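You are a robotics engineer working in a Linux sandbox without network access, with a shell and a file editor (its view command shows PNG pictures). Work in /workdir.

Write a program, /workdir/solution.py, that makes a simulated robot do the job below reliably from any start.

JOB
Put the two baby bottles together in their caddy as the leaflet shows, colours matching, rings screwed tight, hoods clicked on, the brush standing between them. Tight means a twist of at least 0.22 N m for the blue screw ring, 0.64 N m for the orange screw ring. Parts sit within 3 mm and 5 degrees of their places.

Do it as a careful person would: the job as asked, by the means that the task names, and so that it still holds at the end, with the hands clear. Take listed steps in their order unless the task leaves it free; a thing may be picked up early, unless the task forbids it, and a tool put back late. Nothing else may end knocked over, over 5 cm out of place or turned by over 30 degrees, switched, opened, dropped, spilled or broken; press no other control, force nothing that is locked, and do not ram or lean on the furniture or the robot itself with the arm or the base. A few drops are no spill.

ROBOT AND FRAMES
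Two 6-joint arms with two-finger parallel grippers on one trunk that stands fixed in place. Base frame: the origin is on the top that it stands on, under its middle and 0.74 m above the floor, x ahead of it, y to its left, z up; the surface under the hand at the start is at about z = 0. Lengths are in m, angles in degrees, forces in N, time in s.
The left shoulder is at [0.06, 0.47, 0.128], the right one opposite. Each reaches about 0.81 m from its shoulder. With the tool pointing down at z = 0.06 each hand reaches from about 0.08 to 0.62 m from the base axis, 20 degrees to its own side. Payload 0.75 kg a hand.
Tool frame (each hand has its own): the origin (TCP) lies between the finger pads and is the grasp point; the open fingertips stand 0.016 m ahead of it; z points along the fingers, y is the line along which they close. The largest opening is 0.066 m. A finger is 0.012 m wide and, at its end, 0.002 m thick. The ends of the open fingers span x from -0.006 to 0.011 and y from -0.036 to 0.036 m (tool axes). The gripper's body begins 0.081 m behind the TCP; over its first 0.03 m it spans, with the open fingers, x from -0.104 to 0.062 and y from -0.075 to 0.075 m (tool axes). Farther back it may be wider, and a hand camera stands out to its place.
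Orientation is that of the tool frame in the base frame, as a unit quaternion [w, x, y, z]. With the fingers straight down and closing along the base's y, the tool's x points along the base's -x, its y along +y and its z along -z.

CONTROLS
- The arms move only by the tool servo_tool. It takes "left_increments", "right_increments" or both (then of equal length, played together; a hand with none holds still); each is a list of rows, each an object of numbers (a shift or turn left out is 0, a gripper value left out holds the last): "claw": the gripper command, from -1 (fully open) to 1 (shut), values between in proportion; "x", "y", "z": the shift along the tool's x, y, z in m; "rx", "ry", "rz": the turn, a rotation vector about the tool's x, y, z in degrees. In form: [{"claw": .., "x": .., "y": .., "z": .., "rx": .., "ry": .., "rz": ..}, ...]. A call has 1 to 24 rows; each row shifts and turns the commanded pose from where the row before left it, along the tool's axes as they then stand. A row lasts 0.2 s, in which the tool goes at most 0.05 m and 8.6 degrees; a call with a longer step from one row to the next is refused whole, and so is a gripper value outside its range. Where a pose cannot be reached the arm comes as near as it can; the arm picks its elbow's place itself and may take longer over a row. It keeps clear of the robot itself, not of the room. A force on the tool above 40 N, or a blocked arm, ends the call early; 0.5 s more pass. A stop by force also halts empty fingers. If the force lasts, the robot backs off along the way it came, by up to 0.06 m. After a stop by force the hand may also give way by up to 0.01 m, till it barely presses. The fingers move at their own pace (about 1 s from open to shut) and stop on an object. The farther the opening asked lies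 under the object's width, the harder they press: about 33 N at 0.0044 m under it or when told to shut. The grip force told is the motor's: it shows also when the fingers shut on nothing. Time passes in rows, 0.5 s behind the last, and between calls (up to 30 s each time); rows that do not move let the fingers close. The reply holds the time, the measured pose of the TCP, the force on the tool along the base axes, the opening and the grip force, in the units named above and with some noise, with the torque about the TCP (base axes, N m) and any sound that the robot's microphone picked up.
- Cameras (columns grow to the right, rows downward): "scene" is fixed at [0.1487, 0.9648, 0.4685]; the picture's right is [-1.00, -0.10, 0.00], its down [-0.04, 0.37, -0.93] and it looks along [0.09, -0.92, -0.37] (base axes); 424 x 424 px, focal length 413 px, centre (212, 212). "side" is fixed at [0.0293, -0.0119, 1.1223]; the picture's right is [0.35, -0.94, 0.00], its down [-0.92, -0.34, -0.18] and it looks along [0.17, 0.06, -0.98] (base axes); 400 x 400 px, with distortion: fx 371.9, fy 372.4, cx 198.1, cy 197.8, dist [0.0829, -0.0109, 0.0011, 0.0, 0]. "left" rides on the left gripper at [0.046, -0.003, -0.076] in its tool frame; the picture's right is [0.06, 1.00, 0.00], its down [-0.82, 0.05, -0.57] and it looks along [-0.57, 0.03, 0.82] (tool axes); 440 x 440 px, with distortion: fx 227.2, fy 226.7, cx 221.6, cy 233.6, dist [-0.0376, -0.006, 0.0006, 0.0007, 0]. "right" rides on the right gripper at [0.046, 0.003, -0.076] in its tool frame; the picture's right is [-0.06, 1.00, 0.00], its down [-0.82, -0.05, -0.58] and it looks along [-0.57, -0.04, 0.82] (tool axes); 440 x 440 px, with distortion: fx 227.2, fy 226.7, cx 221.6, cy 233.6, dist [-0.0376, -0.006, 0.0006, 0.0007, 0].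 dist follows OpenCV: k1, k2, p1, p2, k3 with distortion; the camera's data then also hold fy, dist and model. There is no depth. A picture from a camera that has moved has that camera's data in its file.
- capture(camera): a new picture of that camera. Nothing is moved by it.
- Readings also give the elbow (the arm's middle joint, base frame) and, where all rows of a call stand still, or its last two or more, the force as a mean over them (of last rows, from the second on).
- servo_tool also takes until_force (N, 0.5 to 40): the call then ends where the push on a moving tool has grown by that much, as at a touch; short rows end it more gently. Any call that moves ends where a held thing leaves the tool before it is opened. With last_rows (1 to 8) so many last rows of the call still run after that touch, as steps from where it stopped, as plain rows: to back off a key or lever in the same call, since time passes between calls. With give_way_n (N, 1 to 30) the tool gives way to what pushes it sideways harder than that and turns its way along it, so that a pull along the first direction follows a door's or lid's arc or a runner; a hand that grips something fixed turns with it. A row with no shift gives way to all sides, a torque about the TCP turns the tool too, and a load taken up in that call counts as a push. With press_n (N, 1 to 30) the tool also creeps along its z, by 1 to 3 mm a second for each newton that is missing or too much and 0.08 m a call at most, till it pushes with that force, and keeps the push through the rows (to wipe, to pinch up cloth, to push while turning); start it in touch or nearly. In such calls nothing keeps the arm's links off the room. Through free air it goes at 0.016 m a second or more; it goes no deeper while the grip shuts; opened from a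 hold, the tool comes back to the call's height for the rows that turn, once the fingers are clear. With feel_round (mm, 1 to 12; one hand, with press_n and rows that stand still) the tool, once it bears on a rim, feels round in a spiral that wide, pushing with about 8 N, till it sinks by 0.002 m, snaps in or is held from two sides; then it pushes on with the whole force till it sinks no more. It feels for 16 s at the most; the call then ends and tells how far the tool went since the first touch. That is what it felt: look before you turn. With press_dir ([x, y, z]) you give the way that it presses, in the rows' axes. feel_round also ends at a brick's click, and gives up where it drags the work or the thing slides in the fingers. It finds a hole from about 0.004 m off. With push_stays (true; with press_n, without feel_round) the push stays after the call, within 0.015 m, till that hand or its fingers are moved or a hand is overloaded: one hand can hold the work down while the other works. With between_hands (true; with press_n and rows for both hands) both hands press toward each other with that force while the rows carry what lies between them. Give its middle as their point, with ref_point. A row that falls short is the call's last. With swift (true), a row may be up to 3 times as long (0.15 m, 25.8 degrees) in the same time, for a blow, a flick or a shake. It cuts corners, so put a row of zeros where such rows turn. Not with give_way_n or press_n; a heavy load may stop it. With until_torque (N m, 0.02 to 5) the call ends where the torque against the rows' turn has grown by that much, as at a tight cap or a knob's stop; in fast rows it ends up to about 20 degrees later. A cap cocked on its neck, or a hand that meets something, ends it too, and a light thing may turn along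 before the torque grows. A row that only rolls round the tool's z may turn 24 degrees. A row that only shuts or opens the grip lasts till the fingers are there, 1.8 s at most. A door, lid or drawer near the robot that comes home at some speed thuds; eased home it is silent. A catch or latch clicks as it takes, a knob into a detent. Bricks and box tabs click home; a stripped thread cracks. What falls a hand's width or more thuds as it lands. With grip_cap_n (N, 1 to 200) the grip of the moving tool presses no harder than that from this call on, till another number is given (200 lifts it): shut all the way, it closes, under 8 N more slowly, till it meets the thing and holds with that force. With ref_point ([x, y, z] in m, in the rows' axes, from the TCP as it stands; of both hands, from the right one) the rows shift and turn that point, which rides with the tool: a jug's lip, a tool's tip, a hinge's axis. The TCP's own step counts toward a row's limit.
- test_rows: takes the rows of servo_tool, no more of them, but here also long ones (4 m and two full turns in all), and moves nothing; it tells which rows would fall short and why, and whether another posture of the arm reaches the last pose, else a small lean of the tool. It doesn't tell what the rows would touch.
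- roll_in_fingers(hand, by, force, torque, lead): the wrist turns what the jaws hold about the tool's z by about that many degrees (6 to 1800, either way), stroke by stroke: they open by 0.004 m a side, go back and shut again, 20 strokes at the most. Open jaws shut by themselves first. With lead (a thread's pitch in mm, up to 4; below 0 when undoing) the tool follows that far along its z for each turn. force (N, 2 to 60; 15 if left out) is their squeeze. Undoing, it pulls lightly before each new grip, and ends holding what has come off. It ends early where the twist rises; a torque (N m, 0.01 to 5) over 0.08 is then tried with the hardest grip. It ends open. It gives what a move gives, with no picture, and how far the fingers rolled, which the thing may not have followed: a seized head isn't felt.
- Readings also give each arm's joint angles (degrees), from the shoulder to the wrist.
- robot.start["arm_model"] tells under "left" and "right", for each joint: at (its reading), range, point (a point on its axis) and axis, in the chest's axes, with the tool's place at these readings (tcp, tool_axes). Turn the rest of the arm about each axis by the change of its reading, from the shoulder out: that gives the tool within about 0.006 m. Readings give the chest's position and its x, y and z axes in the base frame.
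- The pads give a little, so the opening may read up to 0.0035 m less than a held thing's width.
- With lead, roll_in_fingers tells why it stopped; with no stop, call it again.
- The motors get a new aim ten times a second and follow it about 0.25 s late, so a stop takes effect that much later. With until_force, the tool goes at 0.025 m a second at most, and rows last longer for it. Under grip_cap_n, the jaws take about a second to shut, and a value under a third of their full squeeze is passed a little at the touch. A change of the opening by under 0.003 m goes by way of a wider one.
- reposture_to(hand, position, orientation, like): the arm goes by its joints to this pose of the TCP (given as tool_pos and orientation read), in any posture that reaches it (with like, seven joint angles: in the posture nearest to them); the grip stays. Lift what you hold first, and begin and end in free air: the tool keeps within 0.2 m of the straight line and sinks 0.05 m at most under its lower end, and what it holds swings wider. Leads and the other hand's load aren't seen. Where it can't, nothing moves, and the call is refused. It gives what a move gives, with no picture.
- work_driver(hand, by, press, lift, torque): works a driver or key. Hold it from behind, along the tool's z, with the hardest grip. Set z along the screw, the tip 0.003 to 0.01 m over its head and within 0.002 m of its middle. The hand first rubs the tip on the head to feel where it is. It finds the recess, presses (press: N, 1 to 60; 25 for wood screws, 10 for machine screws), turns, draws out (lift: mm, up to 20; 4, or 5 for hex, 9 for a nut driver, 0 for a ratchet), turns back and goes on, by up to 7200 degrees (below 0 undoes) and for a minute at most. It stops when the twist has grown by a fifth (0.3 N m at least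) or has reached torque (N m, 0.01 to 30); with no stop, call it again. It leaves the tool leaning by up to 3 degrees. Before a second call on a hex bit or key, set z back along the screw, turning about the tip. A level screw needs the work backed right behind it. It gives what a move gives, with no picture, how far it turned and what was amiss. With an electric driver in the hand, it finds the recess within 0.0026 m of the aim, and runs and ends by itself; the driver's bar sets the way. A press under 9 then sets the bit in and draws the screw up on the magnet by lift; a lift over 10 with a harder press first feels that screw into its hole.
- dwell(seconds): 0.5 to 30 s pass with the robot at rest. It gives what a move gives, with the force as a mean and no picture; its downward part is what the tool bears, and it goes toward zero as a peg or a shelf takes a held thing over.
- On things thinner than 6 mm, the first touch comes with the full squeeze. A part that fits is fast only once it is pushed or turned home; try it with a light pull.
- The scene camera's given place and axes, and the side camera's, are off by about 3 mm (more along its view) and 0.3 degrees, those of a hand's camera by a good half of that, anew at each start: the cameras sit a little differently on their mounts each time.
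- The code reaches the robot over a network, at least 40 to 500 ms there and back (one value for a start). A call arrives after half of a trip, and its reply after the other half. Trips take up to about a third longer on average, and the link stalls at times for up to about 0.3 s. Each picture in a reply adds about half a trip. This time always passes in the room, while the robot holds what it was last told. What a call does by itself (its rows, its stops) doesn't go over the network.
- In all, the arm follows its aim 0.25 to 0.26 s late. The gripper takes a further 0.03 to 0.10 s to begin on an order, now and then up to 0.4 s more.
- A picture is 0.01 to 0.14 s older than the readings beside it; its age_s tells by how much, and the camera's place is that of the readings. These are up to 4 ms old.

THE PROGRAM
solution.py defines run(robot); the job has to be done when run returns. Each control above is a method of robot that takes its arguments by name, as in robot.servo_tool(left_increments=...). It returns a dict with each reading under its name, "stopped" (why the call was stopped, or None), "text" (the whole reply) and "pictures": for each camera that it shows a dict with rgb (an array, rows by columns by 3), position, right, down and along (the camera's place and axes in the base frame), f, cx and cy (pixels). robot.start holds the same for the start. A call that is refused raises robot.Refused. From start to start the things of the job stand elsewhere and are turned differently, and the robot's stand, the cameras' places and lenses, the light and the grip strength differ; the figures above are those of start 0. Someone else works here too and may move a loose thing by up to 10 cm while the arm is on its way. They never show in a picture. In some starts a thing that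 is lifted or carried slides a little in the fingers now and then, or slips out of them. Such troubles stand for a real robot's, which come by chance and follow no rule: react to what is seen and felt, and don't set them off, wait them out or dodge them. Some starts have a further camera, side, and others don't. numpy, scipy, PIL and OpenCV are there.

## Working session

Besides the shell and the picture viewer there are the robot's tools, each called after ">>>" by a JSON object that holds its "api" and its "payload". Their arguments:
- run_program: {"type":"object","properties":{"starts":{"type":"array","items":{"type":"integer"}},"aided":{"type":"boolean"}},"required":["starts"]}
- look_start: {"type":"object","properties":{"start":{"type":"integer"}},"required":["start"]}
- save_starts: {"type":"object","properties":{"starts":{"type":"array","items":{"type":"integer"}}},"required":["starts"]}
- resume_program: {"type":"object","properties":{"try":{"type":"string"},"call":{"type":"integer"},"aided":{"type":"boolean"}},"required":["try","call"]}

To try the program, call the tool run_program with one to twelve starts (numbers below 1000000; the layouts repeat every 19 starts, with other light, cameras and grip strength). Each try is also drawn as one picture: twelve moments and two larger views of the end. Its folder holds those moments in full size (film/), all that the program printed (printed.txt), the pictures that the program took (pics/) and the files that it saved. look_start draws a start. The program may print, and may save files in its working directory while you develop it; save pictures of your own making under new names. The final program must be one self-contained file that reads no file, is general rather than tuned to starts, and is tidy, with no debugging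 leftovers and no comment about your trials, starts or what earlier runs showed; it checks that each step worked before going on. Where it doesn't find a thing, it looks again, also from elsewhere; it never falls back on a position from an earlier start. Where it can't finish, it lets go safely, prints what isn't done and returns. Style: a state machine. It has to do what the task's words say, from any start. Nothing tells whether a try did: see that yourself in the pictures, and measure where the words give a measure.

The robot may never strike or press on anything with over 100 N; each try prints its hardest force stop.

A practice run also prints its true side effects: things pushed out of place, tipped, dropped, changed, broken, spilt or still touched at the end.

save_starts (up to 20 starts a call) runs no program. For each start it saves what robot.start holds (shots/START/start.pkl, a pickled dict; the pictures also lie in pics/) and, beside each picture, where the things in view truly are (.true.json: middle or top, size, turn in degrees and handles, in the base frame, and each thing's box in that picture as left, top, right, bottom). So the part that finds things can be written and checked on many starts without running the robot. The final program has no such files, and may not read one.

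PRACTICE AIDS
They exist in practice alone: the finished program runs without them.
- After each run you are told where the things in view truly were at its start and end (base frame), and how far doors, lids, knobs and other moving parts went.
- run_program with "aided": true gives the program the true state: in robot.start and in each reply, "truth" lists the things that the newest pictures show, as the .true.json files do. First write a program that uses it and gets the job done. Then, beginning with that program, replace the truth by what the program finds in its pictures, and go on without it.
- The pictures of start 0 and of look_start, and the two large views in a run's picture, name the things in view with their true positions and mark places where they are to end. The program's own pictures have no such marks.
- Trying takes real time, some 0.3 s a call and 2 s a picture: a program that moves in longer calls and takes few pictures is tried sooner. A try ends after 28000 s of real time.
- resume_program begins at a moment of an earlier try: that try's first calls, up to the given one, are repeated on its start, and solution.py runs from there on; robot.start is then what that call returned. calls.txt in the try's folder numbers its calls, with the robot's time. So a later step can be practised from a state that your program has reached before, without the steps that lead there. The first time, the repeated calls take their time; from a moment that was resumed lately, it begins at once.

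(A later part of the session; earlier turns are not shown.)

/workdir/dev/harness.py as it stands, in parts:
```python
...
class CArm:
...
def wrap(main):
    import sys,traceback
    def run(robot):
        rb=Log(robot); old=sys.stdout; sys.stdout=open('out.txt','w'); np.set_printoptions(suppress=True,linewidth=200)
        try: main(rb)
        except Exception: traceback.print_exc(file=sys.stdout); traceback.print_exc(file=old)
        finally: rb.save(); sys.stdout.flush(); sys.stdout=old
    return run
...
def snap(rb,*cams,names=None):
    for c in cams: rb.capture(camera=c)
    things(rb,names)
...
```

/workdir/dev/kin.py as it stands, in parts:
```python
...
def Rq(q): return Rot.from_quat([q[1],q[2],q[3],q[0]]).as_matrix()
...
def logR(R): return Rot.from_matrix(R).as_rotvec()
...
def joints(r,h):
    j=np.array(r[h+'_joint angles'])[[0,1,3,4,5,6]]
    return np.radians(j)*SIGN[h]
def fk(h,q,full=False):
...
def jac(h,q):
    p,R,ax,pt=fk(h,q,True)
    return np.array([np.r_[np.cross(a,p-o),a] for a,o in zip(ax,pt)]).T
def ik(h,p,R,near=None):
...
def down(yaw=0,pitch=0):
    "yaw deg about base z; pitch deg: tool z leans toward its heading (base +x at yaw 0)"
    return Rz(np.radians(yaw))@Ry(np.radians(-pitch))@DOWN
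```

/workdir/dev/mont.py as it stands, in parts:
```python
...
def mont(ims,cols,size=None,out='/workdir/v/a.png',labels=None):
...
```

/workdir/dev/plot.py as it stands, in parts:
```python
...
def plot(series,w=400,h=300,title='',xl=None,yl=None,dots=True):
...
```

View /workdir/v/a.png

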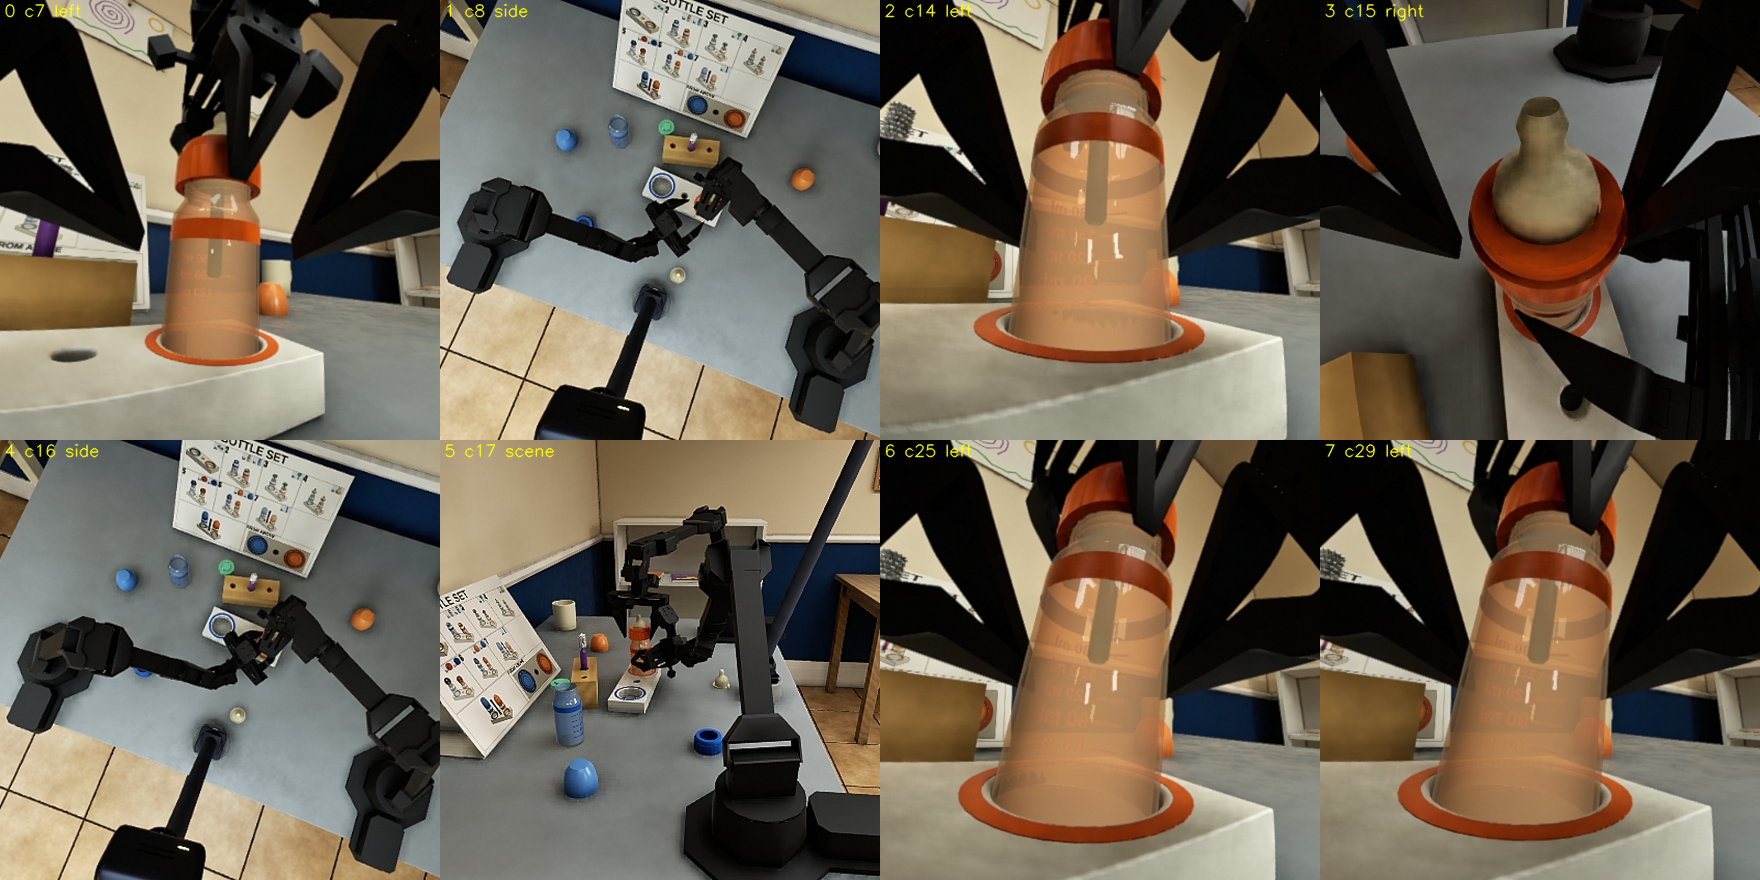

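```bash
cd /workdir; cat > dev/jarm.py <<'EOF'
from harness import *
class JArm:
    "commands in joint space, no compensation"
    def __init__(s,rb,h):
        s.rb=rb; s.h=h; s.qc=s.read(); s.hist=[]
    def read(s):
        r=s.rb.last; h=s.h; q=joints(r,h); p=np.array(r[h+'_tool_pos']); R=Rq(r[h+'_orientation']); q0=q.copy()
        for _ in range(2):
            p1,R1=fk(h,q); W=np.r_[[1/4e-5]*3,[1/7e-4]*3]
            A=np.vstack([jac(h,q)*W[:,None],np.eye(6)/5e-4]); b=np.r_[np.r_[p-p1,logR(R@R1.T)]*W,(q0-q)/5e-4]
            q=q+np.linalg.lstsq(A,b,rcond=None)[0]
        return q
    def rows(s,qs):
        out=[]
        for q in qs:
            p0,R0=fk(s.h,s.qc); p1,R1=fk(s.h,q); out.append({k:float(v) for k,v in zip(('x','y','z','rx','ry','rz'),np.r_[R0.T@(p1-p0),np.degrees(logR(R0.T@R1))])}); s.qc=q
        return out
    def send(s,qs,tag='',**k):
        rows=s.rows(qs)
        for i in range(0,len(rows),24):
            r=s.rb.servo_tool(**{s.h+'_increments':rows[i:i+24]},**k)
            if r['stopped']: print('STOP',r['stopped']); s.qc=s.read(); break
        s.hist.append((tag,r['time'],s.qc.copy(),s.read(),r[s.h+'_ft_force'])); return r
    def to(s,q,hold=0,tag='',step=0.04,turn=7):
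        q0=s.qc; T=np.linspace(0,1,21); F=[fk(s.h,q0+(q-q0)*t) for t in T]
        n=int(np.ceil(max(1,20*max(max(np.linalg.norm(a[0]-b[0])/step,np.degrees(np.linalg.norm(logR(a[1].T@b[1])))/turn) for a,b in zip(F,F[1:])))))
        return s.send([q0+(q-q0)*(i+1)/n for i in range(n)]+[q]*hold,tag)
EOF
cat > solution.py <<'EOF'
import sys; sys.path.insert(0,'/workdir/dev')
from jarm import *
def main(rb):
    L,R=[JArm(rb,h) for h in ['left','right']]
    R.to(ik('right',np.array([.3,-.3,.3]),down(35))); 
    H={}
    for A,p in ((L,[.3,.3,.28]),(R,[.3,-.1,.24])):
        q=ik(A.h,np.array(p),down(-35 if A is L else 55)); A.to(q,tag='long')
        for i in range(3): A.send([A.qc],'wait')
        rb.dwell(seconds=3); A.send([A.qc],'dwell')
        for sg,n in((1,9),(-1,14),(1,12)):
            for i in range(n): A.send([A.qc+sg*np.radians(.15)],'step')
        for d in(-3,3,-1.5,1.5,5,-5):
            A.to(A.qc+np.radians(d),tag='big'); A.send([A.qc],'wait'); A.send([A.qc],'wait')
        H[A.h]=A.hist
    pickle.dump(H,open('hist.pkl','wb'))
run=wrap(main)
EOF
```

```text
(no output)
```

>>> {"api": "run_program", "payload": {"starts": [0,1,2], "aided": true}}

```text
start 0: the program ran to its end; ended at 114 s after 119 calls; force stops 0; side effects: none; picture: runs/017_start0/film.png
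truly, at the start (base frame, m): bottle caddy middle [0.302, 0.014, 0.015], turned -94.0 degrees; blue feeding bottle middle [0.402, 0.244, 0.059], turned -108.0 degrees; green vent tube middle [0.456, 0.125, 0.038], turned 84.0 degrees; bottle teat middle [0.234, 0.235, 0.022], turned -96.0 degrees; orange feeding bottle middle [0.428, -0.167, 0.059], turned 155.0 degrees; green vent tube middle [0.476, -0.089, 0.038], turned -93.0 degrees; bottle teat middle [0.092, -0.043, 0.022], turned -161.0 degrees; teat brush middle [0.423, 0.041, 0.082], turned -76.0 degrees; blue screw ring middle [0.127, 0.245, 0.014], turned 82.0 degrees; blue bottle hood middle [0.341, 0.386, 0.025], turned -40.0 degrees; orange screw ring middle [0.179, -0.265, 0.014], turned -74.0 degrees; orange bottle hood middle [0.465, -0.278, 0.025], turned 5.0 degrees; drip stand middle [0.423, 0.041, 0.035], turned -76.0 degrees; leaflet middle [0.632, 0.112, 0.133], turned -92.0 degrees
truly, at the end (base frame, m): bottle caddy middle [0.302, 0.014, 0.015], turned -94.0 degrees; blue feeding bottle middle [0.402, 0.244, 0.059], turned -108.0 degrees; green vent tube middle [0.456, 0.125, 0.038], turned 84.0 degrees; bottle teat middle [0.234, 0.235, 0.022], turned -96.0 degrees; orange feeding bottle middle [0.428, -0.167, 0.059], turned 155.0 degrees; green vent tube middle [0.476, -0.089, 0.038], turned -93.0 degrees; bottle teat middle [0.092, -0.043, 0.022], turned -161.0 degrees; teat brush middle [0.423, 0.041, 0.082], turned -76.0 degrees; blue screw ring middle [0.127, 0.245, 0.014], turned 82.0 degrees; blue bottle hood middle [0.341, 0.386, 0.025], turned -40.0 degrees; orange screw ring middle [0.179, -0.265, 0.014], turned -74.0 degrees; orange bottle hood middle [0.465, -0.278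, 0.025], turned 5.0 degrees; drip stand middle [0.423, 0.041, 0.035], turned -76.0 degrees; leaflet middle [0.632, 0.112, 0.133], turned -92.0 degrees

start 1: the program ran to its end; ended at 124 s after 119 calls; force stops 0; side effects: none; picture: runs/017_start1/film.png
truly, at the start (base frame, m): bottle caddy middle [0.259, -0.048, 0.015], turned -89.0 degrees; blue feeding bottle middle [0.377, 0.107, 0.059], turned 6.0 degrees; green vent tube middle [0.395, 0.0, 0.049], turned 68.0 degrees; bottle teat middle [0.027, 0.202, 0.022], turned -101.0 degrees; orange feeding bottle middle [0.402, -0.255, 0.059], turned -104.0 degrees; green vent tube middle [0.471, 0.056, 0.038], turned -174.0 degrees; bottle teat middle [0.156, -0.161, 0.022], turned -45.0 degrees; teat brush middle [0.39, -0.087, 0.082], turned -110.0 degrees; blue screw ring middle [0.248, 0.157, 0.014], turned 22.0 degrees; blue bottle hood middle [0.35, 0.219, 0.025], turned 95.0 degrees; orange screw ring middle [0.254, -0.34, 0.014], turned 129.0 degrees; orange bottle hood middle [0.409, -0.34, 0.025], turned 72.0 degrees; drip stand middle [0.39, -0.087, 0.035], turned -110.0 degrees; leaflet middle [0.623, -0.01, 0.133], turned -93.0 degrees
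truly, at the end (base frame, m): bottle caddy middle [0.259, -0.048, 0.015], turned -89.0 degrees; blue feeding bottle middle [0.377, 0.107, 0.059], turned 6.0 degrees; green vent tube middle [0.395, 0.0, 0.049], turned 68.0 degrees; bottle teat middle [0.027, 0.202, 0.022], turned -101.0 degrees; orange feeding bottle middle [0.402, -0.255, 0.059], turned -104.0 degrees; green vent tube middle [0.471, 0.056, 0.038], turned -174.0 degrees; bottle teat middle [0.156, -0.161, 0.022], turned -45.0 degrees; teat brush middle [0.39, -0.087, 0.082], turned -110.0 degrees; blue screw ring middle [0.248, 0.157, 0.014], turned 22.0 degrees; blue bottle hood middle [0.35, 0.219, 0.025], turned 95.0 degrees; orange screw ring middle [0.254, -0.34, 0.014], turned 129.0 degrees; orange bottle hood middle [0.409, -0.34, 0.025], turned 72.0 degrees; drip stand middle [0.39, -0.087, 0.035], turned -110.0 degrees; leaflet middle [0.623, -0.01, 0.133], turned -93.0 degrees

start 2: the program ran to its end; ended at 126 s after 119 calls; force stops 0; side effects: none; picture: runs/017_start2/film.png
truly, at the start (base frame, m): bottle caddy middle [0.28, -0.109, 0.015], turned -90.0 degrees; blue feeding bottle middle [0.376, 0.016, 0.059], turned -101.0 degrees; green vent tube middle [0.462, -0.018, 0.038], turned 160.0 degrees; bottle teat middle [0.242, 0.217, 0.022], turned -170.0 degrees; orange feeding bottle middle [0.404, -0.317, 0.059], turned -119.0 degrees; green vent tube middle [0.461, 0.082, 0.038], turned 167.0 degrees; bottle teat middle [0.166, -0.098, 0.022], turned 20.0 degrees; teat brush middle [0.381, -0.114, 0.082], turned -94.0 degrees; blue screw ring middle [0.158, 0.038, 0.014], turned 20.0 degrees; blue bottle hood middle [0.402, 0.161, 0.025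], turned 97.0 degrees; orange screw ring middle [0.266, -0.305, 0.014], turned 116.0 degrees; orange bottle hood middle [0.366, -0.431, 0.025], turned 95.0 degrees; drip stand middle [0.381, -0.114, 0.035], turned -94.0 degrees; leaflet middle [0.619, -0.119, 0.133], turned -94.0 degrees
truly, at the end (base frame, m): bottle caddy middle [0.28, -0.109, 0.015], turned -90.0 degrees; blue feeding bottle middle [0.376, 0.016, 0.059], turned -101.0 degrees; green vent tube middle [0.462, -0.018, 0.038], turned 160.0 degrees; bottle teat middle [0.242, 0.217, 0.022], turned -170.0 degrees; orange feeding bottle middle [0.404, -0.317, 0.059], turned -119.0 degrees; green vent tube middle [0.461, 0.082, 0.038], turned 167.0 degrees; bottle teat middle [0.166, -0.098, 0.022], turned 20.0 degrees; teat brush middle [0.381, -0.114, 0.082], turned -94.0 degrees; blue screw ring middle [0.158, 0.038, 0.014], turned 20.0 degrees; blue bottle hood middle [0.402, 0.161, 0.025], turned 97.0 degrees; orange screw ring middle [0.266, -0.305, 0.014], turned 116.0 degrees; orange bottle hood middle [0.366, -0.431, 0.025], turned 95.0 degrees; drip stand middle [0.381, -0.114, 0.035], turned -94.0 degrees; leaflet middle [0.619, -0.119, 0.133], turned -94.0 degrees
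```

```bash
cd /workdir; cat > dev/t9.py <<'EOF'
import pickle,numpy as np,sys
from plot import *
EOF
cat dev/plot.py | head -30; python -c "import matplotlib" ; python - <<'EOF'
import pickle,numpy as np
np.set_printoptions(suppress=True,linewidth=220,precision=2)
H=pickle.load(open('/workdir/runs/017_start0/hist.pkl','rb'))
for tag,t,qc,q,F in H['right']: print(tag,t,np.degrees(qc-q),F)
EOF
```

```text
import numpy as np,cv2
COL=[(255,0,0),(0,160,0),(0,0,255),(200,0,200),(0,170,170),(200,140,0),(0,0,0),(120,120,120)]
def plot(series,w=400,h=300,title='',xl=None,yl=None,dots=True):
    im=np.full((h,w,3),255,np.uint8)
    X=np.concatenate([np.asarray(s[0],float) for s in series]);Y=np.concatenate([np.asarray(s[1],float) for s in series])
    xl=xl or (X.min(),X.max()+1e-9); yl=yl or (Y.min(),Y.max()+1e-9)
    fx=lambda x:(40+(np.asarray(x)-xl[0])/(xl[1]-xl[0])*(w-50)); fy=lambda y:(h-20-(np.asarray(y)-yl[0])/(yl[1]-yl[0])*(h-40))
    for t in np.linspace(0,1,5):
        x=xl[0]+t*(xl[1]-xl[0]);y=yl[0]+t*(yl[1]-yl[0])
        cv2.line(im,(int(fx(x)),20),(int(fx(x)),h-20),(220,)*3);cv2.line(im,(40,int(fy(y))),(w-10,int(fy(y))),(220,)*3)
        cv2.putText(im,'%.3g'%x,(int(fx(x))-12,h-5),0,.35,(0,0,0));cv2.putText(im,'%.3g'%y,(1,int(fy(y))+3),0,.35,(0,0,0))
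    for i,s in enumerate(series):
        P=np.c_[fx(s[0]),fy(s[1])].astype(np.int32); cv2.polylines(im,[P],False,COL[i%8],1,cv2.LINE_AA)
        if dots:
            for p in P: cv2.circle(im,tuple(p.tolist()),1,COL[i%8],-1)
    cv2.putText(im,title,(45,14),0,.45,(0,0,0)); return im
 2.5 [ 0.3   0.35 -0.35 -0.6   0.22 -0.22] [1.7, 1.4, 1.2]
long 59.8 [ 0.43  1.72 -2.39 -0.41  0.65  0.61] [-0.9, -2.4, -0.9]
wait 60.6 [ 0.39  1.62 -2.21 -0.31  0.63  0.6 ] [-1.7, -2.7, -1.6]
wait 61.5 [ 0.41  1.61 -2.2  -0.31  0.68  0.6 ] [-2.5, -2.2, -1.9]
wait 62.3 [ 0.41  1.59 -2.14 -0.31  0.66  0.6 ] [-1.6, -2.5, -0.9]
dwell 66.8 [ 0.41  1.54 -2.02 -0.31  0.67  0.52] [-1.0, -1.8, -1.6]
step 67.7 [ 0.56  1.2  -1.57 -0.17  0.44  0.67] [-1.5, -4.2, -2.2]
step 68.5 [ 0.54  1.21 -1.34 -0.09  0.54  0.64] [-1.9, -3.3, -1.1]
step 69.4 [ 0.38  1.01 -1.18 -0.03  0.52  0.43] [-2.3, -2.8, -0.6]
step 70.2 [ 0.29  0.96 -0.96  0.04  0.63  0.42] [-0.1, -2.2, -0.9]
step 71.1 [ 0.38  0.67 -0.8   0.05  0.45  0.54] [-1.5, -2.6, -1.0]
step 71.9 [ 0.35  0.57 -0.65 -0.01  0.17  0.42] [-1.3, -2.4, -1.7]
step 72.8 [ 0.48  0.65 -0.47  0.09  0.3   0.57] [0.9, -0.6, 1.0]
step 73.7 [ 0.44  0.81 -0.29  0.07  0.16  0.51] [-1.0, -1.4, 0.7]
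step 74.5 [ 0.57  0.89 -0.17  0.04  0.23  0.65] [0.7, -0.2, 0.3]
step 75.4 [ 0.37  0.65 -0.31 -0.13 -0.03  0.41] [0.1, -1.0, -0.6]
step 76.2 [ 0.22  0.5  -0.46 -0.12 -0.18  0.27] [-1.6, -3.3, -0.8]
step 77.1 [ 0.07  0.36 -0.61 -0.07  0.18  0.13] [0.2, 0.9, -0.7]
step 77.9 [-0.08  0.19 -0.55 -0.16 -0.16 -0.02] [-1.6, -1.6, -1.4]
step 78.8 [-0.1   0.04 -0.68 -0.11 -0.16  0.02] [-0.2, -1.0, -0.3]
step 79.6 [-0.   -0.1  -0.76 -0.26 -0.09  0.05] [-0.5, -0.2, -0.7]
step 80.5 [-0.09 -0.26 -0.61 -0.21 -0.21 -0.01] [0.1, -0.6, -2.0]
step 81.3 [-0.26 -0.37 -0.42 -0.05 -0.36 -0.17] [0.0, 0.0, -1.7]
step 82.2 [-0.16 -0.4  -0.57 -0.19  0.18 -0.05] [0.8, 2.4, -0.3]
step 83.1 [-0.16 -0.56 -0.39 -0.39 -0.2  -0.07] [0.1, 0.0, -1.0]
step 83.9 [-0.17 -0.66 -0.5  -0.22 -0.12 -0.06] [-0.1, 1.0, -0.2]
step 84.8 [ 0.03 -0.67 -0.53 -0.23  0.03  0.08] [0.5, 1.4, -1.0]
step 85.6 [-0.11 -0.54 -0.68 -0.1  -0.03 -0.05] [-0.9, 1.0, -2.2]
step 86.5 [-0.12 -0.3  -0.82 -0.26  0.24 -0.12] [1.4, 1.6, 0.4]
step 87.3 [ 0.05 -0.12 -0.67 -0.12  0.2   0.03] [-1.3, -0.6, -2.0]
step 88.2 [ 0.22  0.02 -0.48 -0.03  0.31  0.19] [2.0, 1.7, -0.1]
step 89.0 [ 0.36  0.16 -0.31  0.02  0.08  0.33] [-0.5, -1.8, -0.9]
step 89.9 [ 0.45  0.29 -0.13  0.04  0.24  0.27] [0.8, -1.0, 0.0]
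step 90.7 [ 0.39  0.49 -0.03 -0.27  0.14  0.19] [-1.1, -1.0, 0.1]
step 91.6 [ 0.35  0.59  0.03 -0.16  0.23  0.26] [0.2, 0.7, 0.8]
step 92.7 [ 0.43  0.77 -0.39 -0.16  0.37  0.32] [0.8, 0.9, 1.1]
step 93.5 [ 0.48  0.76 -0.21 -0.17  0.13  0.36] [-1.2, -1.2, -0.2]
step 94.4 [ 0.37  0.82 -0.06 -0.22  0.2   0.32] [-0.4, -1.0, 0.1]
step 95.2 [ 0.32  0.6   0.01 -0.03  0.03  0.27] [-0.7, -1.0, 0.3]
step 96.1 [ 0.48  0.72  0.14 -0.08  0.1   0.41] [1.0, 0.5, 1.1]
step 96.9 [ 0.2   0.8  -0.08  0.04  0.15  0.17] [-0.1, -0.6, 1.0]
big 98.0 [-0.01 -0.49 -1.09 -0.48  0.12 -0.04] [-0.2, 0.6, -0.8]
wait 98.8 [ 0.   -0.49 -0.76 -0.38  0.14  0.07] [0.0, -0.8, -1.5]
wait 99.7 [ 0.   -0.47 -0.74 -0.38  0.14  0.07] [-0.3, -0.5, -1.3]
big 100.9 [ 0.29  1.   -0.59  0.16  0.6   0.37] [0.1, -1.3, 0.4]
wait 101.7 [ 0.28  0.85 -0.62  0.13  0.29  0.37] [-1.1, -1.2, 0.2]
wait 102.6 [ 0.28  0.87 -0.66  0.13  0.33  0.37] [-0.2, -0.8, -1.0]
big 103.4 [-0.1  -0.16 -1.57 -0.45  0.18 -0.44] [0.3, -0.2, -1.9]
wait 104.3 [-0.12 -0.16 -1.29 -0.25  0.26 -0.25] [-0.2, -0.3, -1.6]
wait 105.1 [-0.11 -0.15 -1.25 -0.25  0.25 -0.25] [-0.5, 0.0, -0.7]
big 106.0 [ 0.01  1.38 -0.65  0.1   0.72  0.36] [0.4, 0.8, 1.3]
wait 106.8 [-0.01  1.37 -0.82  0.08  0.62  0.29] [-0.6, 1.0, 1.3]
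wait 107.7 [-0.01  1.36 -0.85  0.08  0.61  0.29] [0.9, 0.2, 1.5]
big 109.0 [-0.13  0.82  0.62  0.16 -0.19  0.17] [0.9, 0.4, 0.7]
wait 109.8 [-0.1   0.8   0.6   0.08 -0.28  0.07] [0.2, -0.1, 0.7]
wait 110.7 [-0.1   0.79  0.57  0.08 -0.27  0.07] [0.7, -0.1, 0.3]
big 111.9 [-0.08 -1.13  0.25 -0.34 -0.75 -0.43] [1.0, 0.6, -1.1]
wait 112.8 [-0.11 -0.89  0.28 -0.15 -0.45 -0.24] [0.3, 1.0, -1.2]
wait 113.6 [-0.09 -0.88  0.33 -0.18 -0.48 -0.26] [0.1, 0.9, -1.3]Traceback (most recent call last):
  File "<string>", line 1, in <module>
    import matplotlib
ModuleNotFoundError: No module named 'matplotlib'
```

```bash
cd /workdir; cat > dev/t9.py <<'EOF'
import pickle,numpy as np,sys
from plot import *; from mont import mont
ims=[]
for st in(0,1,2):
  for h in('left','right')[:2 if st<2 else 1]:
    H=pickle.load(open(f'/workdir/runs/017_start{st}/hist.pkl','rb'))[h]
    S=[x for x in H if x[0] in('dwell','step')]
    qc=np.degrees([x[2] for x in S]);q=np.degrees([x[3] for x in S]); q=q-qc[0]; qc=qc-qc[0]; t=np.arange(len(S))
    for j in range(5): ims.append(plot([(t,qc[:,j]),(t,q[:,j])],w=360,h=250,title=f'{st} {h} j{j}'))
mont(ims,5)
EOF
cd dev; python t9.py
```

```text
(no output)
```

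View /workdir/v/a.png

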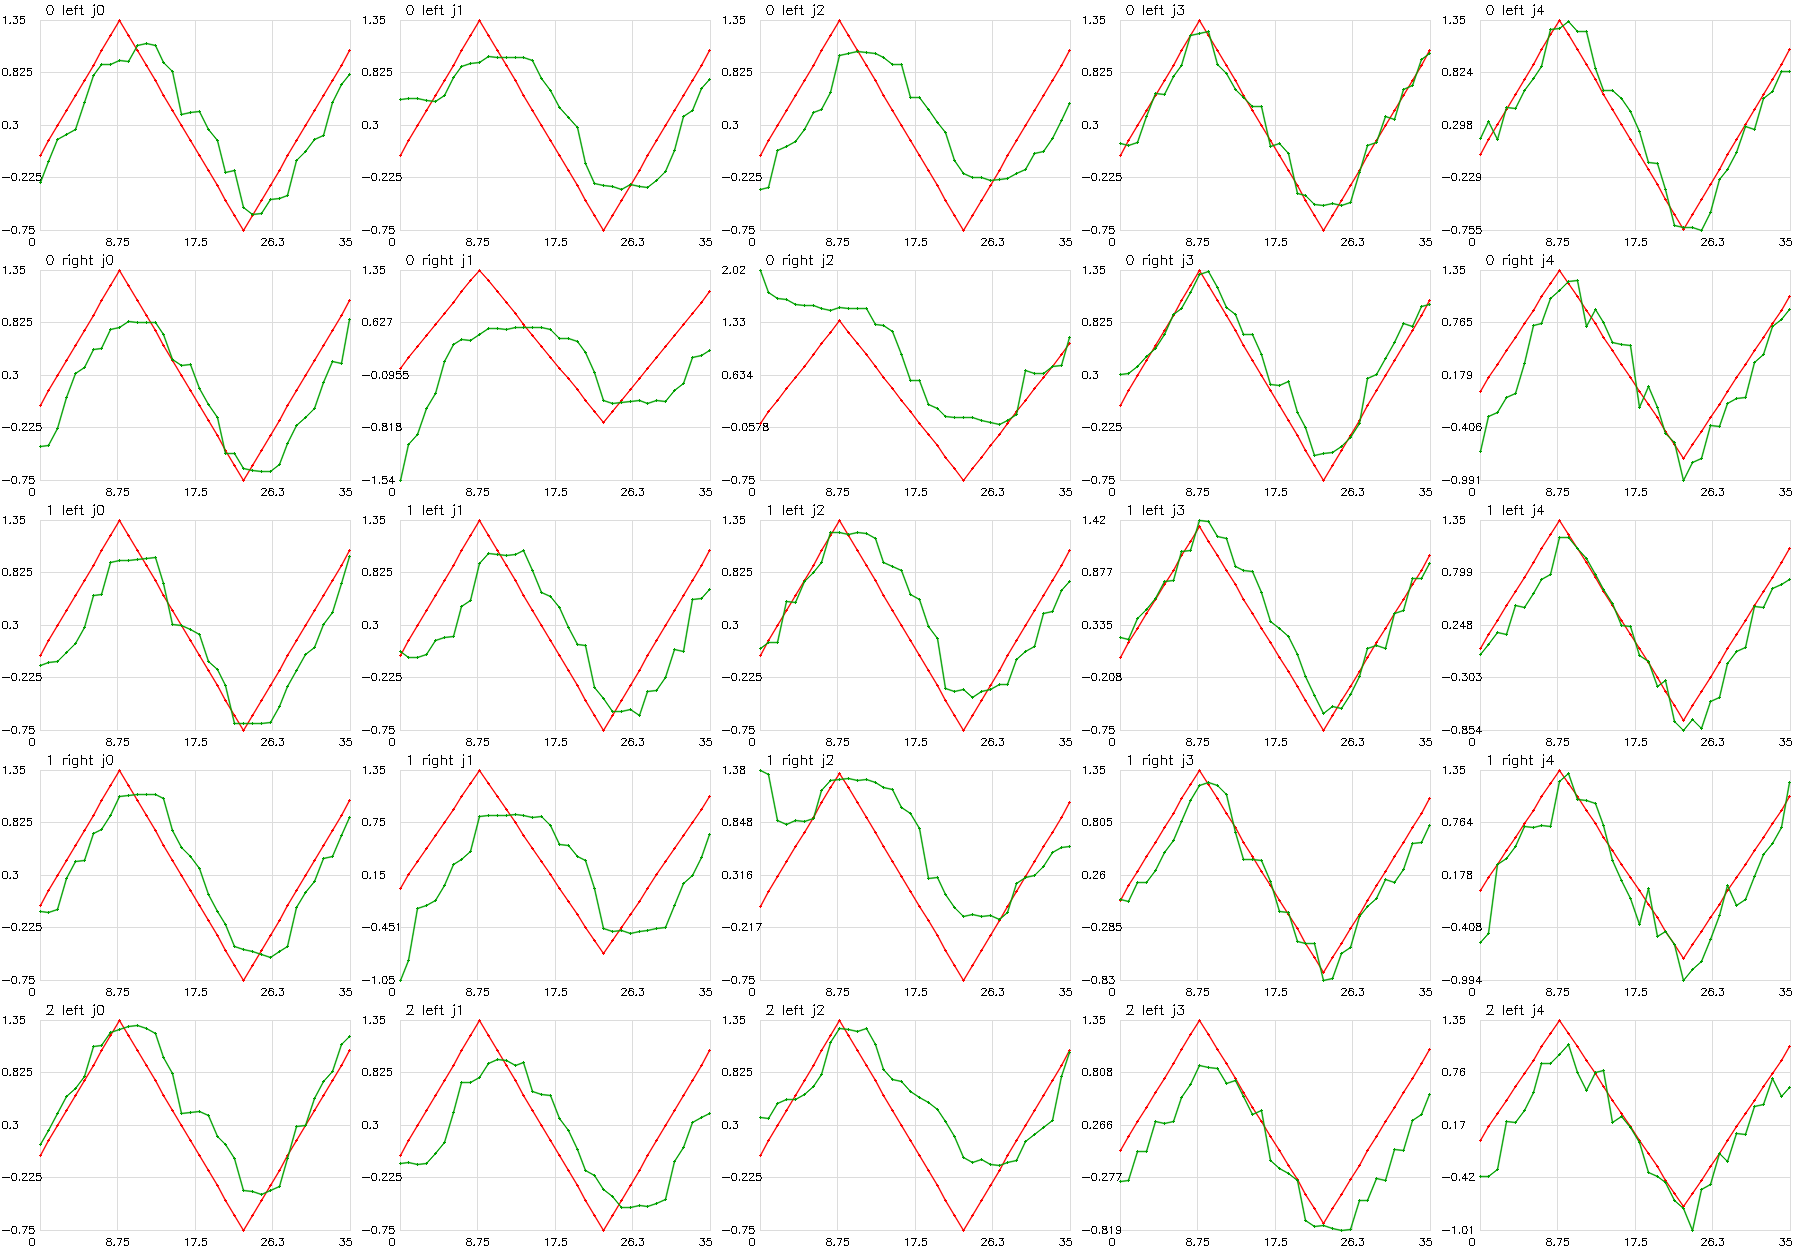

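```bash
cd /workdir; cat > solution.py <<'EOF'
import sys; sys.path.insert(0,'/workdir/dev')
from jarm import *
def main(rb):
    L,R=[JArm(rb,h) for h in ['left','right']]
    R.to(ik('right',np.array([.3,-.3,.3]),down(35)))
    for tag,rows in (('tiny',lambda s:[{'x':1e-6*s}]),('0.1mm',lambda s:[{'x':1e-4*s}]),('tiny x6',lambda s:[{'x':1e-6*s}]*6),('1mm and back',lambda s:[{'x':1e-3},{'x':-1e-3}]),('tiny+0',lambda s:[{'x':1e-6*s},{},{}]),('rz',lambda s:[{'rz':.01*s}]),('claw',lambda s:[{'claw':-.9+.1*s}]),('zero',lambda s:[{'x':0.}]),('10mm',lambda s:[{'z':.01},{'z':-.01},{},{}])):
        Q=[];P=[]
        for i in range(10):
            r=rb.servo_tool(right_increments=rows((-1)**i)); Q.append(np.degrees(R.read()-R.qc)); P.append(r['right_tool_pos'])
        print(tag,'sd',np.std(Q,0).round(3),'mean',np.mean(Q,0).round(2),'pos sd',(np.std(P,0)*1000).round(2)); print('   j4',np.array(Q)[:,4].round(2))
    rb.servo_tool(right_increments=[{'claw':-1}])
    L=CArm(rb,'left',DQ0['left']); R=CArm(rb,'right',DQ0['right'])
    H=down(60,90); P=np.array([.27,-.04,.17])
    R.go([.3,-.2,.25],down(48,30),comp=False)
    R.go([.31,-.19,.25],down(48,80),comp=False); R.go([.27,-.06,.25],down(62,90),comp=False)
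    L.go([.2,.05,.45],down(-72,40),comp=False); snap(rb,'left','side','scene')
run=wrap(main)
EOF
```

```text
(no output)
```

>>> {"api": "run_program", "payload": {"starts": [0], "aided": true}}

```text
start 0: the program ran to its end; ended at 115 s after 99 calls; force stops 0; side effects: none; picture: runs/018_start0/film.png
truly, at the start (base frame, m): bottle caddy middle [0.302, 0.014, 0.015], turned -94.0 degrees; blue feeding bottle middle [0.402, 0.244, 0.059], turned -108.0 degrees; green vent tube middle [0.456, 0.125, 0.038], turned 84.0 degrees; bottle teat middle [0.234, 0.235, 0.022], turned -96.0 degrees; orange feeding bottle middle [0.428, -0.167, 0.059], turned 155.0 degrees; green vent tube middle [0.476, -0.089, 0.038], turned -93.0 degrees; bottle teat middle [0.092, -0.043, 0.022], turned -161.0 degrees; teat brush middle [0.423, 0.041, 0.082], turned -76.0 degrees; blue screw ring middle [0.127, 0.245, 0.014], turned 82.0 degrees; blue bottle hood middle [0.341, 0.386, 0.025], turned -40.0 degrees; orange screw ring middle [0.179, -0.265, 0.014], turned -74.0 degrees; orange bottle hood middle [0.465, -0.278, 0.025], turned 5.0 degrees; drip stand middle [0.423, 0.041, 0.035], turned -76.0 degrees; leaflet middle [0.632, 0.112, 0.133], turned -92.0 degrees
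truly, at the end (base frame, m): bottle caddy middle [0.302, 0.014, 0.015], turned -94.0 degrees; blue feeding bottle middle [0.402, 0.244, 0.059], turned -108.0 degrees; green vent tube middle [0.456, 0.125, 0.038], turned 84.0 degrees; bottle teat middle [0.234, 0.235, 0.022], turned -96.0 degrees; orange feeding bottle middle [0.428, -0.167, 0.059], turned 155.0 degrees; green vent tube middle [0.476, -0.089, 0.038], turned -93.0 degrees; bottle teat middle [0.092, -0.043, 0.022], turned -161.0 degrees; teat brush middle [0.423, 0.041, 0.082], turned -76.0 degrees; blue screw ring middle [0.127, 0.245, 0.014], turned 82.0 degrees; blue bottle hood middle [0.341, 0.386, 0.025], turned -40.0 degrees; orange screw ring middle [0.179, -0.265, 0.014], turned -74.0 degrees; orange bottle hood middle [0.465, -0.278, 0.025], turned 5.0 degrees; drip stand middle [0.423, 0.041, 0.035], turned -76.0 degrees; leaflet middle [0.632, 0.112, 0.133], turned -92.0 degrees
```

```bash
cd /workdir; grep -v "   T" runs/018_start0/out.txt | cut -c1-220; python dev/mont.py 018_start0 "range(3)" 3 500
```

```text
tiny sd [0.018 0.041 0.062 0.012 0.033 0.006] mean [-0.38 -0.63  0.88  0.62 -0.53  0.01] pos sd [0.12 0.15 0.11]
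   j4 [-0.47 -0.46 -0.55 -0.54 -0.54 -0.54 -0.53 -0.53 -0.55 -0.54]
0.1mm sd [0.117 0.019 0.03  0.027 0.038 0.121] mean [-0.61 -0.76  0.93  0.66 -0.49 -0.31] pos sd [0.22 0.5  0.18]
   j4 [-0.52 -0.54 -0.53 -0.52 -0.51 -0.51 -0.46 -0.46 -0.45 -0.43]
tiny x6 sd [0.019 0.023 0.019 0.013 0.025 0.006] mean [-0.74 -0.79  0.84  0.69 -0.44 -0.41] pos sd [0.07 0.06 0.14]
   j4 [-0.42 -0.44 -0.44 -0.43 -0.43 -0.42 -0.42 -0.42 -0.49 -0.49]
1mm and back sd [0.01  0.012 0.019 0.006 0.024 0.004] mean [-0.74 -0.84  0.84  0.69 -0.48 -0.41] pos sd [0.05 0.08 0.06]
   j4 [-0.51 -0.51 -0.46 -0.5  -0.5  -0.51 -0.45 -0.45 -0.47 -0.47]
tiny+0 sd [0.005 0.012 0.012 0.003 0.017 0.002] mean [-0.73 -0.85  0.85  0.7  -0.5  -0.4 ] pos sd [0.   0.05 0.  ]
   j4 [-0.47 -0.47 -0.51 -0.51 -0.51 -0.51 -0.51 -0.51 -0.51 -0.51]
rz sd [0.018 0.005 0.012 0.013 0.005 0.005] mean [-0.75 -0.85  0.84  0.71 -0.52 -0.41] pos sd [0.08 0.   0.05]
   j4 [-0.51 -0.51 -0.52 -0.52 -0.51 -0.52 -0.52 -0.52 -0.52 -0.52]
claw sd [0.012 0.008 0.025 0.031 0.016 0.003] mean [-0.78 -0.78  0.76  0.77 -0.33 -0.41] pos sd [0.13 0.   0.1 ]
   j4 [-0.34 -0.31 -0.31 -0.32 -0.32 -0.32 -0.32 -0.35 -0.36 -0.36]
zero sd [0.006 0.005 0.011 0.003 0.005 0.002] mean [-0.78 -0.77  0.71  0.72 -0.37 -0.42] pos sd [0.07 0.   0.04]
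   j4 [-0.36 -0.36 -0.36 -0.36 -0.37 -0.37 -0.37 -0.37 -0.37 -0.37]
10mm sd [0.014 0.013 0.094 0.008 0.078 0.03 ] mean [-0.8  -0.78  1.36  0.72 -0.62 -0.47] pos sd [0.22 0.17 0.49]
   j4 [-0.62 -0.61 -0.73 -0.64 -0.53 -0.53 -0.7  -0.72 -0.55 -0.52]
```

```bash
cd /workdir; python - <<'EOF'
import pickle,numpy as np
log=pickle.load(open('runs/018_start0/log.pkl','rb'))
for n,k,r,_ in log[:26]+log[60:64]+log[80:92]:
    print(r['time'],str(k)[:40],r['right_tool_pos'],r['right_orientation'],r['right_joint angles'],r['right_ft_force'])
print(log[1][2]['text'])
EOF
```

```text
0.0 {} [0.2875, -0.0034, 0.2153] [-0.006, -0.004, 1.0, -0.01] [64.0, 40.6, 0.0, 30.4, 0.1, 110.5, 63.5] [0.2, 0.6, -0.3]
2.4 {'right_increments': [{'x': -0.016156977 [0.2989, -0.3003, 0.2998] [0.002, -0.298, 0.954, 0.006] [35.0, -11.4, 0.0, 88.8, 0.6, 102.3, 0.4] [1.7, 1.4, 1.2]
3.3 {'right_increments': [{'x': 1e-06}]} [0.2984, -0.3008, 0.2989] [0.001, -0.298, 0.954, 0.006] [35.0, -11.5, 0.0, 89.0, 0.6, 102.3, 0.3] [1.4, 1.6, 2.0]
4.1 {'right_increments': [{'x': -1e-06}]} [0.2983, -0.3009, 0.2989] [0.001, -0.298, 0.954, 0.006] [35.0, -11.5, 0.0, 89.0, 0.6, 102.3, 0.3] [2.0, 1.7, 2.3]
5.0 {'right_increments': [{'x': 1e-06}]} [0.2983, -0.3009, 0.2988] [0.001, -0.298, 0.954, 0.006] [35.0, -11.6, 0.0, 89.1, 0.6, 102.2, 0.3] [2.2, 1.6, 1.7]
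5.8 {'right_increments': [{'x': -1e-06}]} [0.2982, -0.301, 0.2988] [0.001, -0.298, 0.954, 0.006] [34.9, -11.6, 0.0, 89.1, 0.6, 102.2, 0.3] [1.4, 1.1, 1.5]
6.7 {'right_increments': [{'x': 1e-06}]} [0.2982, -0.301, 0.2987] [0.001, -0.298, 0.954, 0.006] [34.9, -11.6, 0.0, 89.1, 0.6, 102.2, 0.3] [1.2, 2.5, 1.5]
7.5 {'right_increments': [{'x': -1e-06}]} [0.2982, -0.3011, 0.2987] [0.001, -0.298, 0.954, 0.006] [34.9, -11.6, 0.0, 89.1, 0.6, 102.2, 0.3] [1.1, 0.8, 2.5]
8.4 {'right_increments': [{'x': 1e-06}]} [0.2981, -0.3011, 0.2987] [0.001, -0.298, 0.954, 0.006] [34.9, -11.6, 0.0, 89.1, 0.6, 102.2, 0.3] [2.1, 1.1, 1.5]
9.3 {'right_increments': [{'x': -1e-06}]} [0.2981, -0.3012, 0.2986] [0.001, -0.298, 0.954, 0.006] [34.9, -11.6, 0.0, 89.1, 0.6, 102.2, 0.3] [1.9, 1.6, 1.7]
10.1 {'right_increments': [{'x': 1e-06}]} [0.298, -0.3012, 0.2986] [0.001, -0.298, 0.954, 0.006] [34.9, -11.6, 0.0, 89.2, 0.6, 102.2, 0.3] [1.3, 1.1, 1.1]
11.0 {'right_increments': [{'x': -1e-06}]} [0.298, -0.3013, 0.2986] [0.001, -0.298, 0.954, 0.006] [34.9, -11.6, 0.0, 89.2, 0.6, 102.2, 0.3] [1.5, 1.6, 1.7]
11.8 {'right_increments': [{'x': 0.0001}]} [0.2979, -0.3014, 0.2989] [0.001, -0.299, 0.954, 0.006] [34.9, -11.6, 0.0, 89.2, 0.6, 102.2, 0.2] [2.2, 1.4, 1.8]
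12.7 {'right_increments': [{'x': -0.0001}]} [0.2979, -0.3014, 0.2989] [0.001, -0.299, 0.954, 0.006] [34.8, -11.7, 0.0, 89.2, 0.6, 102.2, 0.2] [0.5, 1.0, 0.3]
13.5 {'right_increments': [{'x': 0.0001}]} [0.298, -0.3017, 0.299] [0.001, -0.299, 0.954, 0.006] [34.8, -11.7, 0.0, 89.2, 0.6, 102.2, 0.1] [0.8, 0.5, 0.0]
14.4 {'right_increments': [{'x': -0.0001}]} [0.2984, -0.3025, 0.299] [0.001, -0.299, 0.954, 0.006] [34.6, -11.7, 0.0, 89.2, 0.6, 102.2, -0.1] [0.3, 0.5, 0.0]
15.2 {'right_increments': [{'x': 0.0001}]} [0.2984, -0.3026, 0.2991] [0.001, -0.299, 0.954, 0.006] [34.6, -11.7, 0.0, 89.2, 0.6, 102.2, -0.1] [1.3, 0.4, 0.6]
16.1 {'right_increments': [{'x': -0.0001}]} [0.2984, -0.3026, 0.2991] [0.001, -0.299, 0.954, 0.006] [34.6, -11.7, 0.0, 89.2, 0.6, 102.2, -0.1] [-0.5, 0.0, -2.1]
16.9 {'right_increments': [{'x': 0.0001}]} [0.2984, -0.3026, 0.2992] [0.001, -0.299, 0.954, 0.006] [34.6, -11.7, 0.0, 89.2, 0.7, 102.3, -0.1] [-1.7, -0.2, -0.1]
17.8 {'right_increments': [{'x': -0.0001}]} [0.2984, -0.3026, 0.2993] [0.001, -0.299, 0.954, 0.006] [34.6, -11.7, 0.0, 89.2, 0.7, 102.3, -0.1] [0.8, 0.6, -1.3]
18.6 {'right_increments': [{'x': 0.0001}]} [0.2984, -0.3026, 0.2994] [0.001, -0.299, 0.954, 0.006] [34.6, -11.7, 0.0, 89.2, 0.7, 102.3, -0.1] [-0.9, 0.4, -0.5]
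19.5 {'right_increments': [{'x': -0.0001}]} [0.2984, -0.3026, 0.2994] [0.001, -0.299, 0.954, 0.006] [34.6, -11.7, 0.0, 89.1, 0.7, 102.3, -0.1] [0.3, 0.5, 0.2]
21.4 {'right_increments': [{'x': 1e-06}, {'x' [0.2984, -0.3026, 0.2995] [0.001, -0.299, 0.954, 0.006] [34.6, -11.7, 0.0, 89.1, 0.7, 102.3, -0.1] [0.4, 0.9, -0.7]
23.2 {'right_increments': [{'x': -1e-06}, {'x [0.2985, -0.3028, 0.2996] [0.002, -0.299, 0.954, 0.006] [34.6, -11.7, 0.0, 89.1, 0.7, 102.3, -0.1] [-0.3, 0.4, 0.6]
25.1 {'right_increments': [{'x': 1e-06}, {'x' [0.2985, -0.3028, 0.2996] [0.002, -0.299, 0.954, 0.006] [34.6, -11.7, 0.0, 89.1, 0.7, 102.3, -0.1] [0.1, 0.6, -0.2]
26.9 {'right_increments': [{'x': -1e-06}, {'x [0.2986, -0.3028, 0.2997] [0.001, -0.299, 0.954, 0.007] [34.6, -11.7, 0.0, 89.1, 0.7, 102.3, -0.1] [0.3, -0.3, 0.4]
68.8 {'right_increments': [{'rz': 0.01}]} [0.2987, -0.3027, 0.3001] [0.002, -0.299, 0.954, 0.007] [34.5, -11.8, 0.0, 89.1, 0.7, 102.2, -0.1] [0.8, 1.0, -1.2]
69.6 {'right_increments': [{'rz': -0.01}]} [0.2987, -0.3027, 0.3001] [0.002, -0.299, 0.954, 0.007] [34.5, -11.8, 0.0, 89.1, 0.7, 102.2, -0.1] [-0.2, 0.2, -0.8]
70.7 {'right_increments': [{'claw': -0.8}]} [0.2981, -0.3028, 0.2999] [0.001, -0.299, 0.954, 0.007] [34.5, -11.7, 0.0, 89.1, 0.8, 102.4, -0.1] [-2.4, -0.9, -0.6]
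71.7 {'right_increments': [{'claw': -1.0}]} [0.2982, -0.3028, 0.3] [0.001, -0.299, 0.954, 0.007] [34.5, -11.7, 0.0, 89.0, 0.8, 102.4, -0.1] [-1.1, 0.6, -1.0]
87.7 {'right_increments': [{'x': 0.0}]} [0.2988, -0.3028, 0.3004] [0.002, -0.299, 0.954, 0.007] [34.5, -11.7, 0.0, 89.0, 0.7, 102.4, -0.1] [-0.3, 0.3, 0.4]
88.5 {'right_increments': [{'x': 0.0}]} [0.2988, -0.3028, 0.3004] [0.002, -0.299, 0.954, 0.007] [34.5, -11.7, 0.0, 89.0, 0.7, 102.4, -0.1] [-0.7, -0.5, 0.4]
90.0 {'right_increments': [{'z': 0.01}, {'z': [0.2983, -0.3031, 0.2971] [-0.002, -0.299, 0.954, 0.006] [34.5, -11.7, 0.0, 89.6, 0.7, 102.1, -0.1] [-1.2, -0.6, -2.3]
91.4 {'right_increments': [{'z': 0.01}, {'z': [0.2984, -0.3031, 0.2976] [-0.001, -0.299, 0.954, 0.006] [34.5, -11.7, 0.0, 89.5, 0.7, 102.1, -0.2] [-1.5, -0.6, -1.8]
92.9 {'right_increments': [{'z': 0.01}, {'z': [0.2984, -0.3031, 0.2968] [-0.001, -0.299, 0.954, 0.006] [34.5, -11.7, 0.0, 89.7, 0.7, 102.0, -0.1] [-1.2, -0.6, -2.3]
94.3 {'right_increments': [{'z': 0.01}, {'z': [0.2984, -0.3031, 0.2974] [-0.001, -0.299, 0.954, 0.006] [34.5, -11.7, 0.0, 89.6, 0.7, 102.1, -0.2] [-1.5, -1.6, -2.1]
95.8 {'right_increments': [{'z': 0.01}, {'z': [0.298, -0.3034, 0.2973] [-0.002, -0.299, 0.954, 0.006] [34.5, -11.7, 0.0, 89.6, 0.7, 102.2, -0.2] [-0.8, -0.3, -1.4]
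97.2 {'right_increments': [{'z': 0.01}, {'z': [0.2978, -0.3035, 0.2967] [-0.003, -0.299, 0.954, 0.006] [34.5, -11.7, 0.0, 89.7, 0.7, 102.2, -0.1] [0.0, -1.3, -3.3]
98.7 {'right_increments': [{'z': 0.01}, {'z': [0.2984, -0.3031, 0.2971] [-0.001, -0.299, 0.954, 0.006] [34.5, -11.7, 0.0, 89.6, 0.7, 102.0, -0.2] [-1.0, -0.4, -1.9]
100.2 {'right_increments': [{'z': 0.01}, {'z': [0.2981, -0.3035, 0.2959] [-0.002, -0.298, 0.954, 0.006] [34.5, -11.7, 0.0, 89.8, 0.7, 102.0, -0.2] [-1.0, 0.0, -0.5]
101.6 {'right_increments': [{'z': 0.01}, {'z': [0.2979, -0.3032, 0.2968] [-0.002, -0.299, 0.954, 0.006] [34.5, -11.7, 0.0, 89.6, 0.7, 102.2, -0.2] [-0.6, -1.2, -2.0]
103.0 {'right_increments': [{'z': 0.01}, {'z': [0.2981, -0.3034, 0.2976] [-0.001, -0.299, 0.954, 0.006] [34.5, -11.7, 0.0, 89.5, 0.7, 102.2, -0.2] [-1.2, -0.9, -2.9]
time: 2.4
left_tool_pos: [0.305, 0.2871, 0.3406]
left_orientation: [-0.009, 0.001, 1.0, 0.007]
left_ft_force: [-0.3, 0.0, -0.9]
left_ft_torque: [-0.02, -0.06, -0.03]
left_finger_gap: 0.0659
left_gripper_force: 0.1
left_joint angles: [36.8, -5.6, 0.0, 74.5, 0.0, 112.4, 36.6]
left_elbow: [0.0809, 0.4537, 0.4326]
right_tool_pos: [0.2989, -0.3003, 0.2998]
right_orientation: [0.002, -0.298, 0.954, 0.006]
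right_ft_force: [1.7, 1.4, 1.2]
right_ft_torque: [-0.01, 0.0, -0.01]
right_finger_gap: 0.0659
right_gripper_force: 0.2
right_joint angles: [35.0, -11.4, 0.0, 88.8, 0.6, 102.3, 0.4]
right_elbow: [0.0595, -0.4698, 0.435]
right joints allow a turn about the tool's z of: [170.0, -170.0]
chest position: [0.0, -0.0, 0.1279]
chest axes: [[1.0, 0.0, 0.0], [0.0, 1.0, 0.0], [0.0, 0.0, 1.0]]
```

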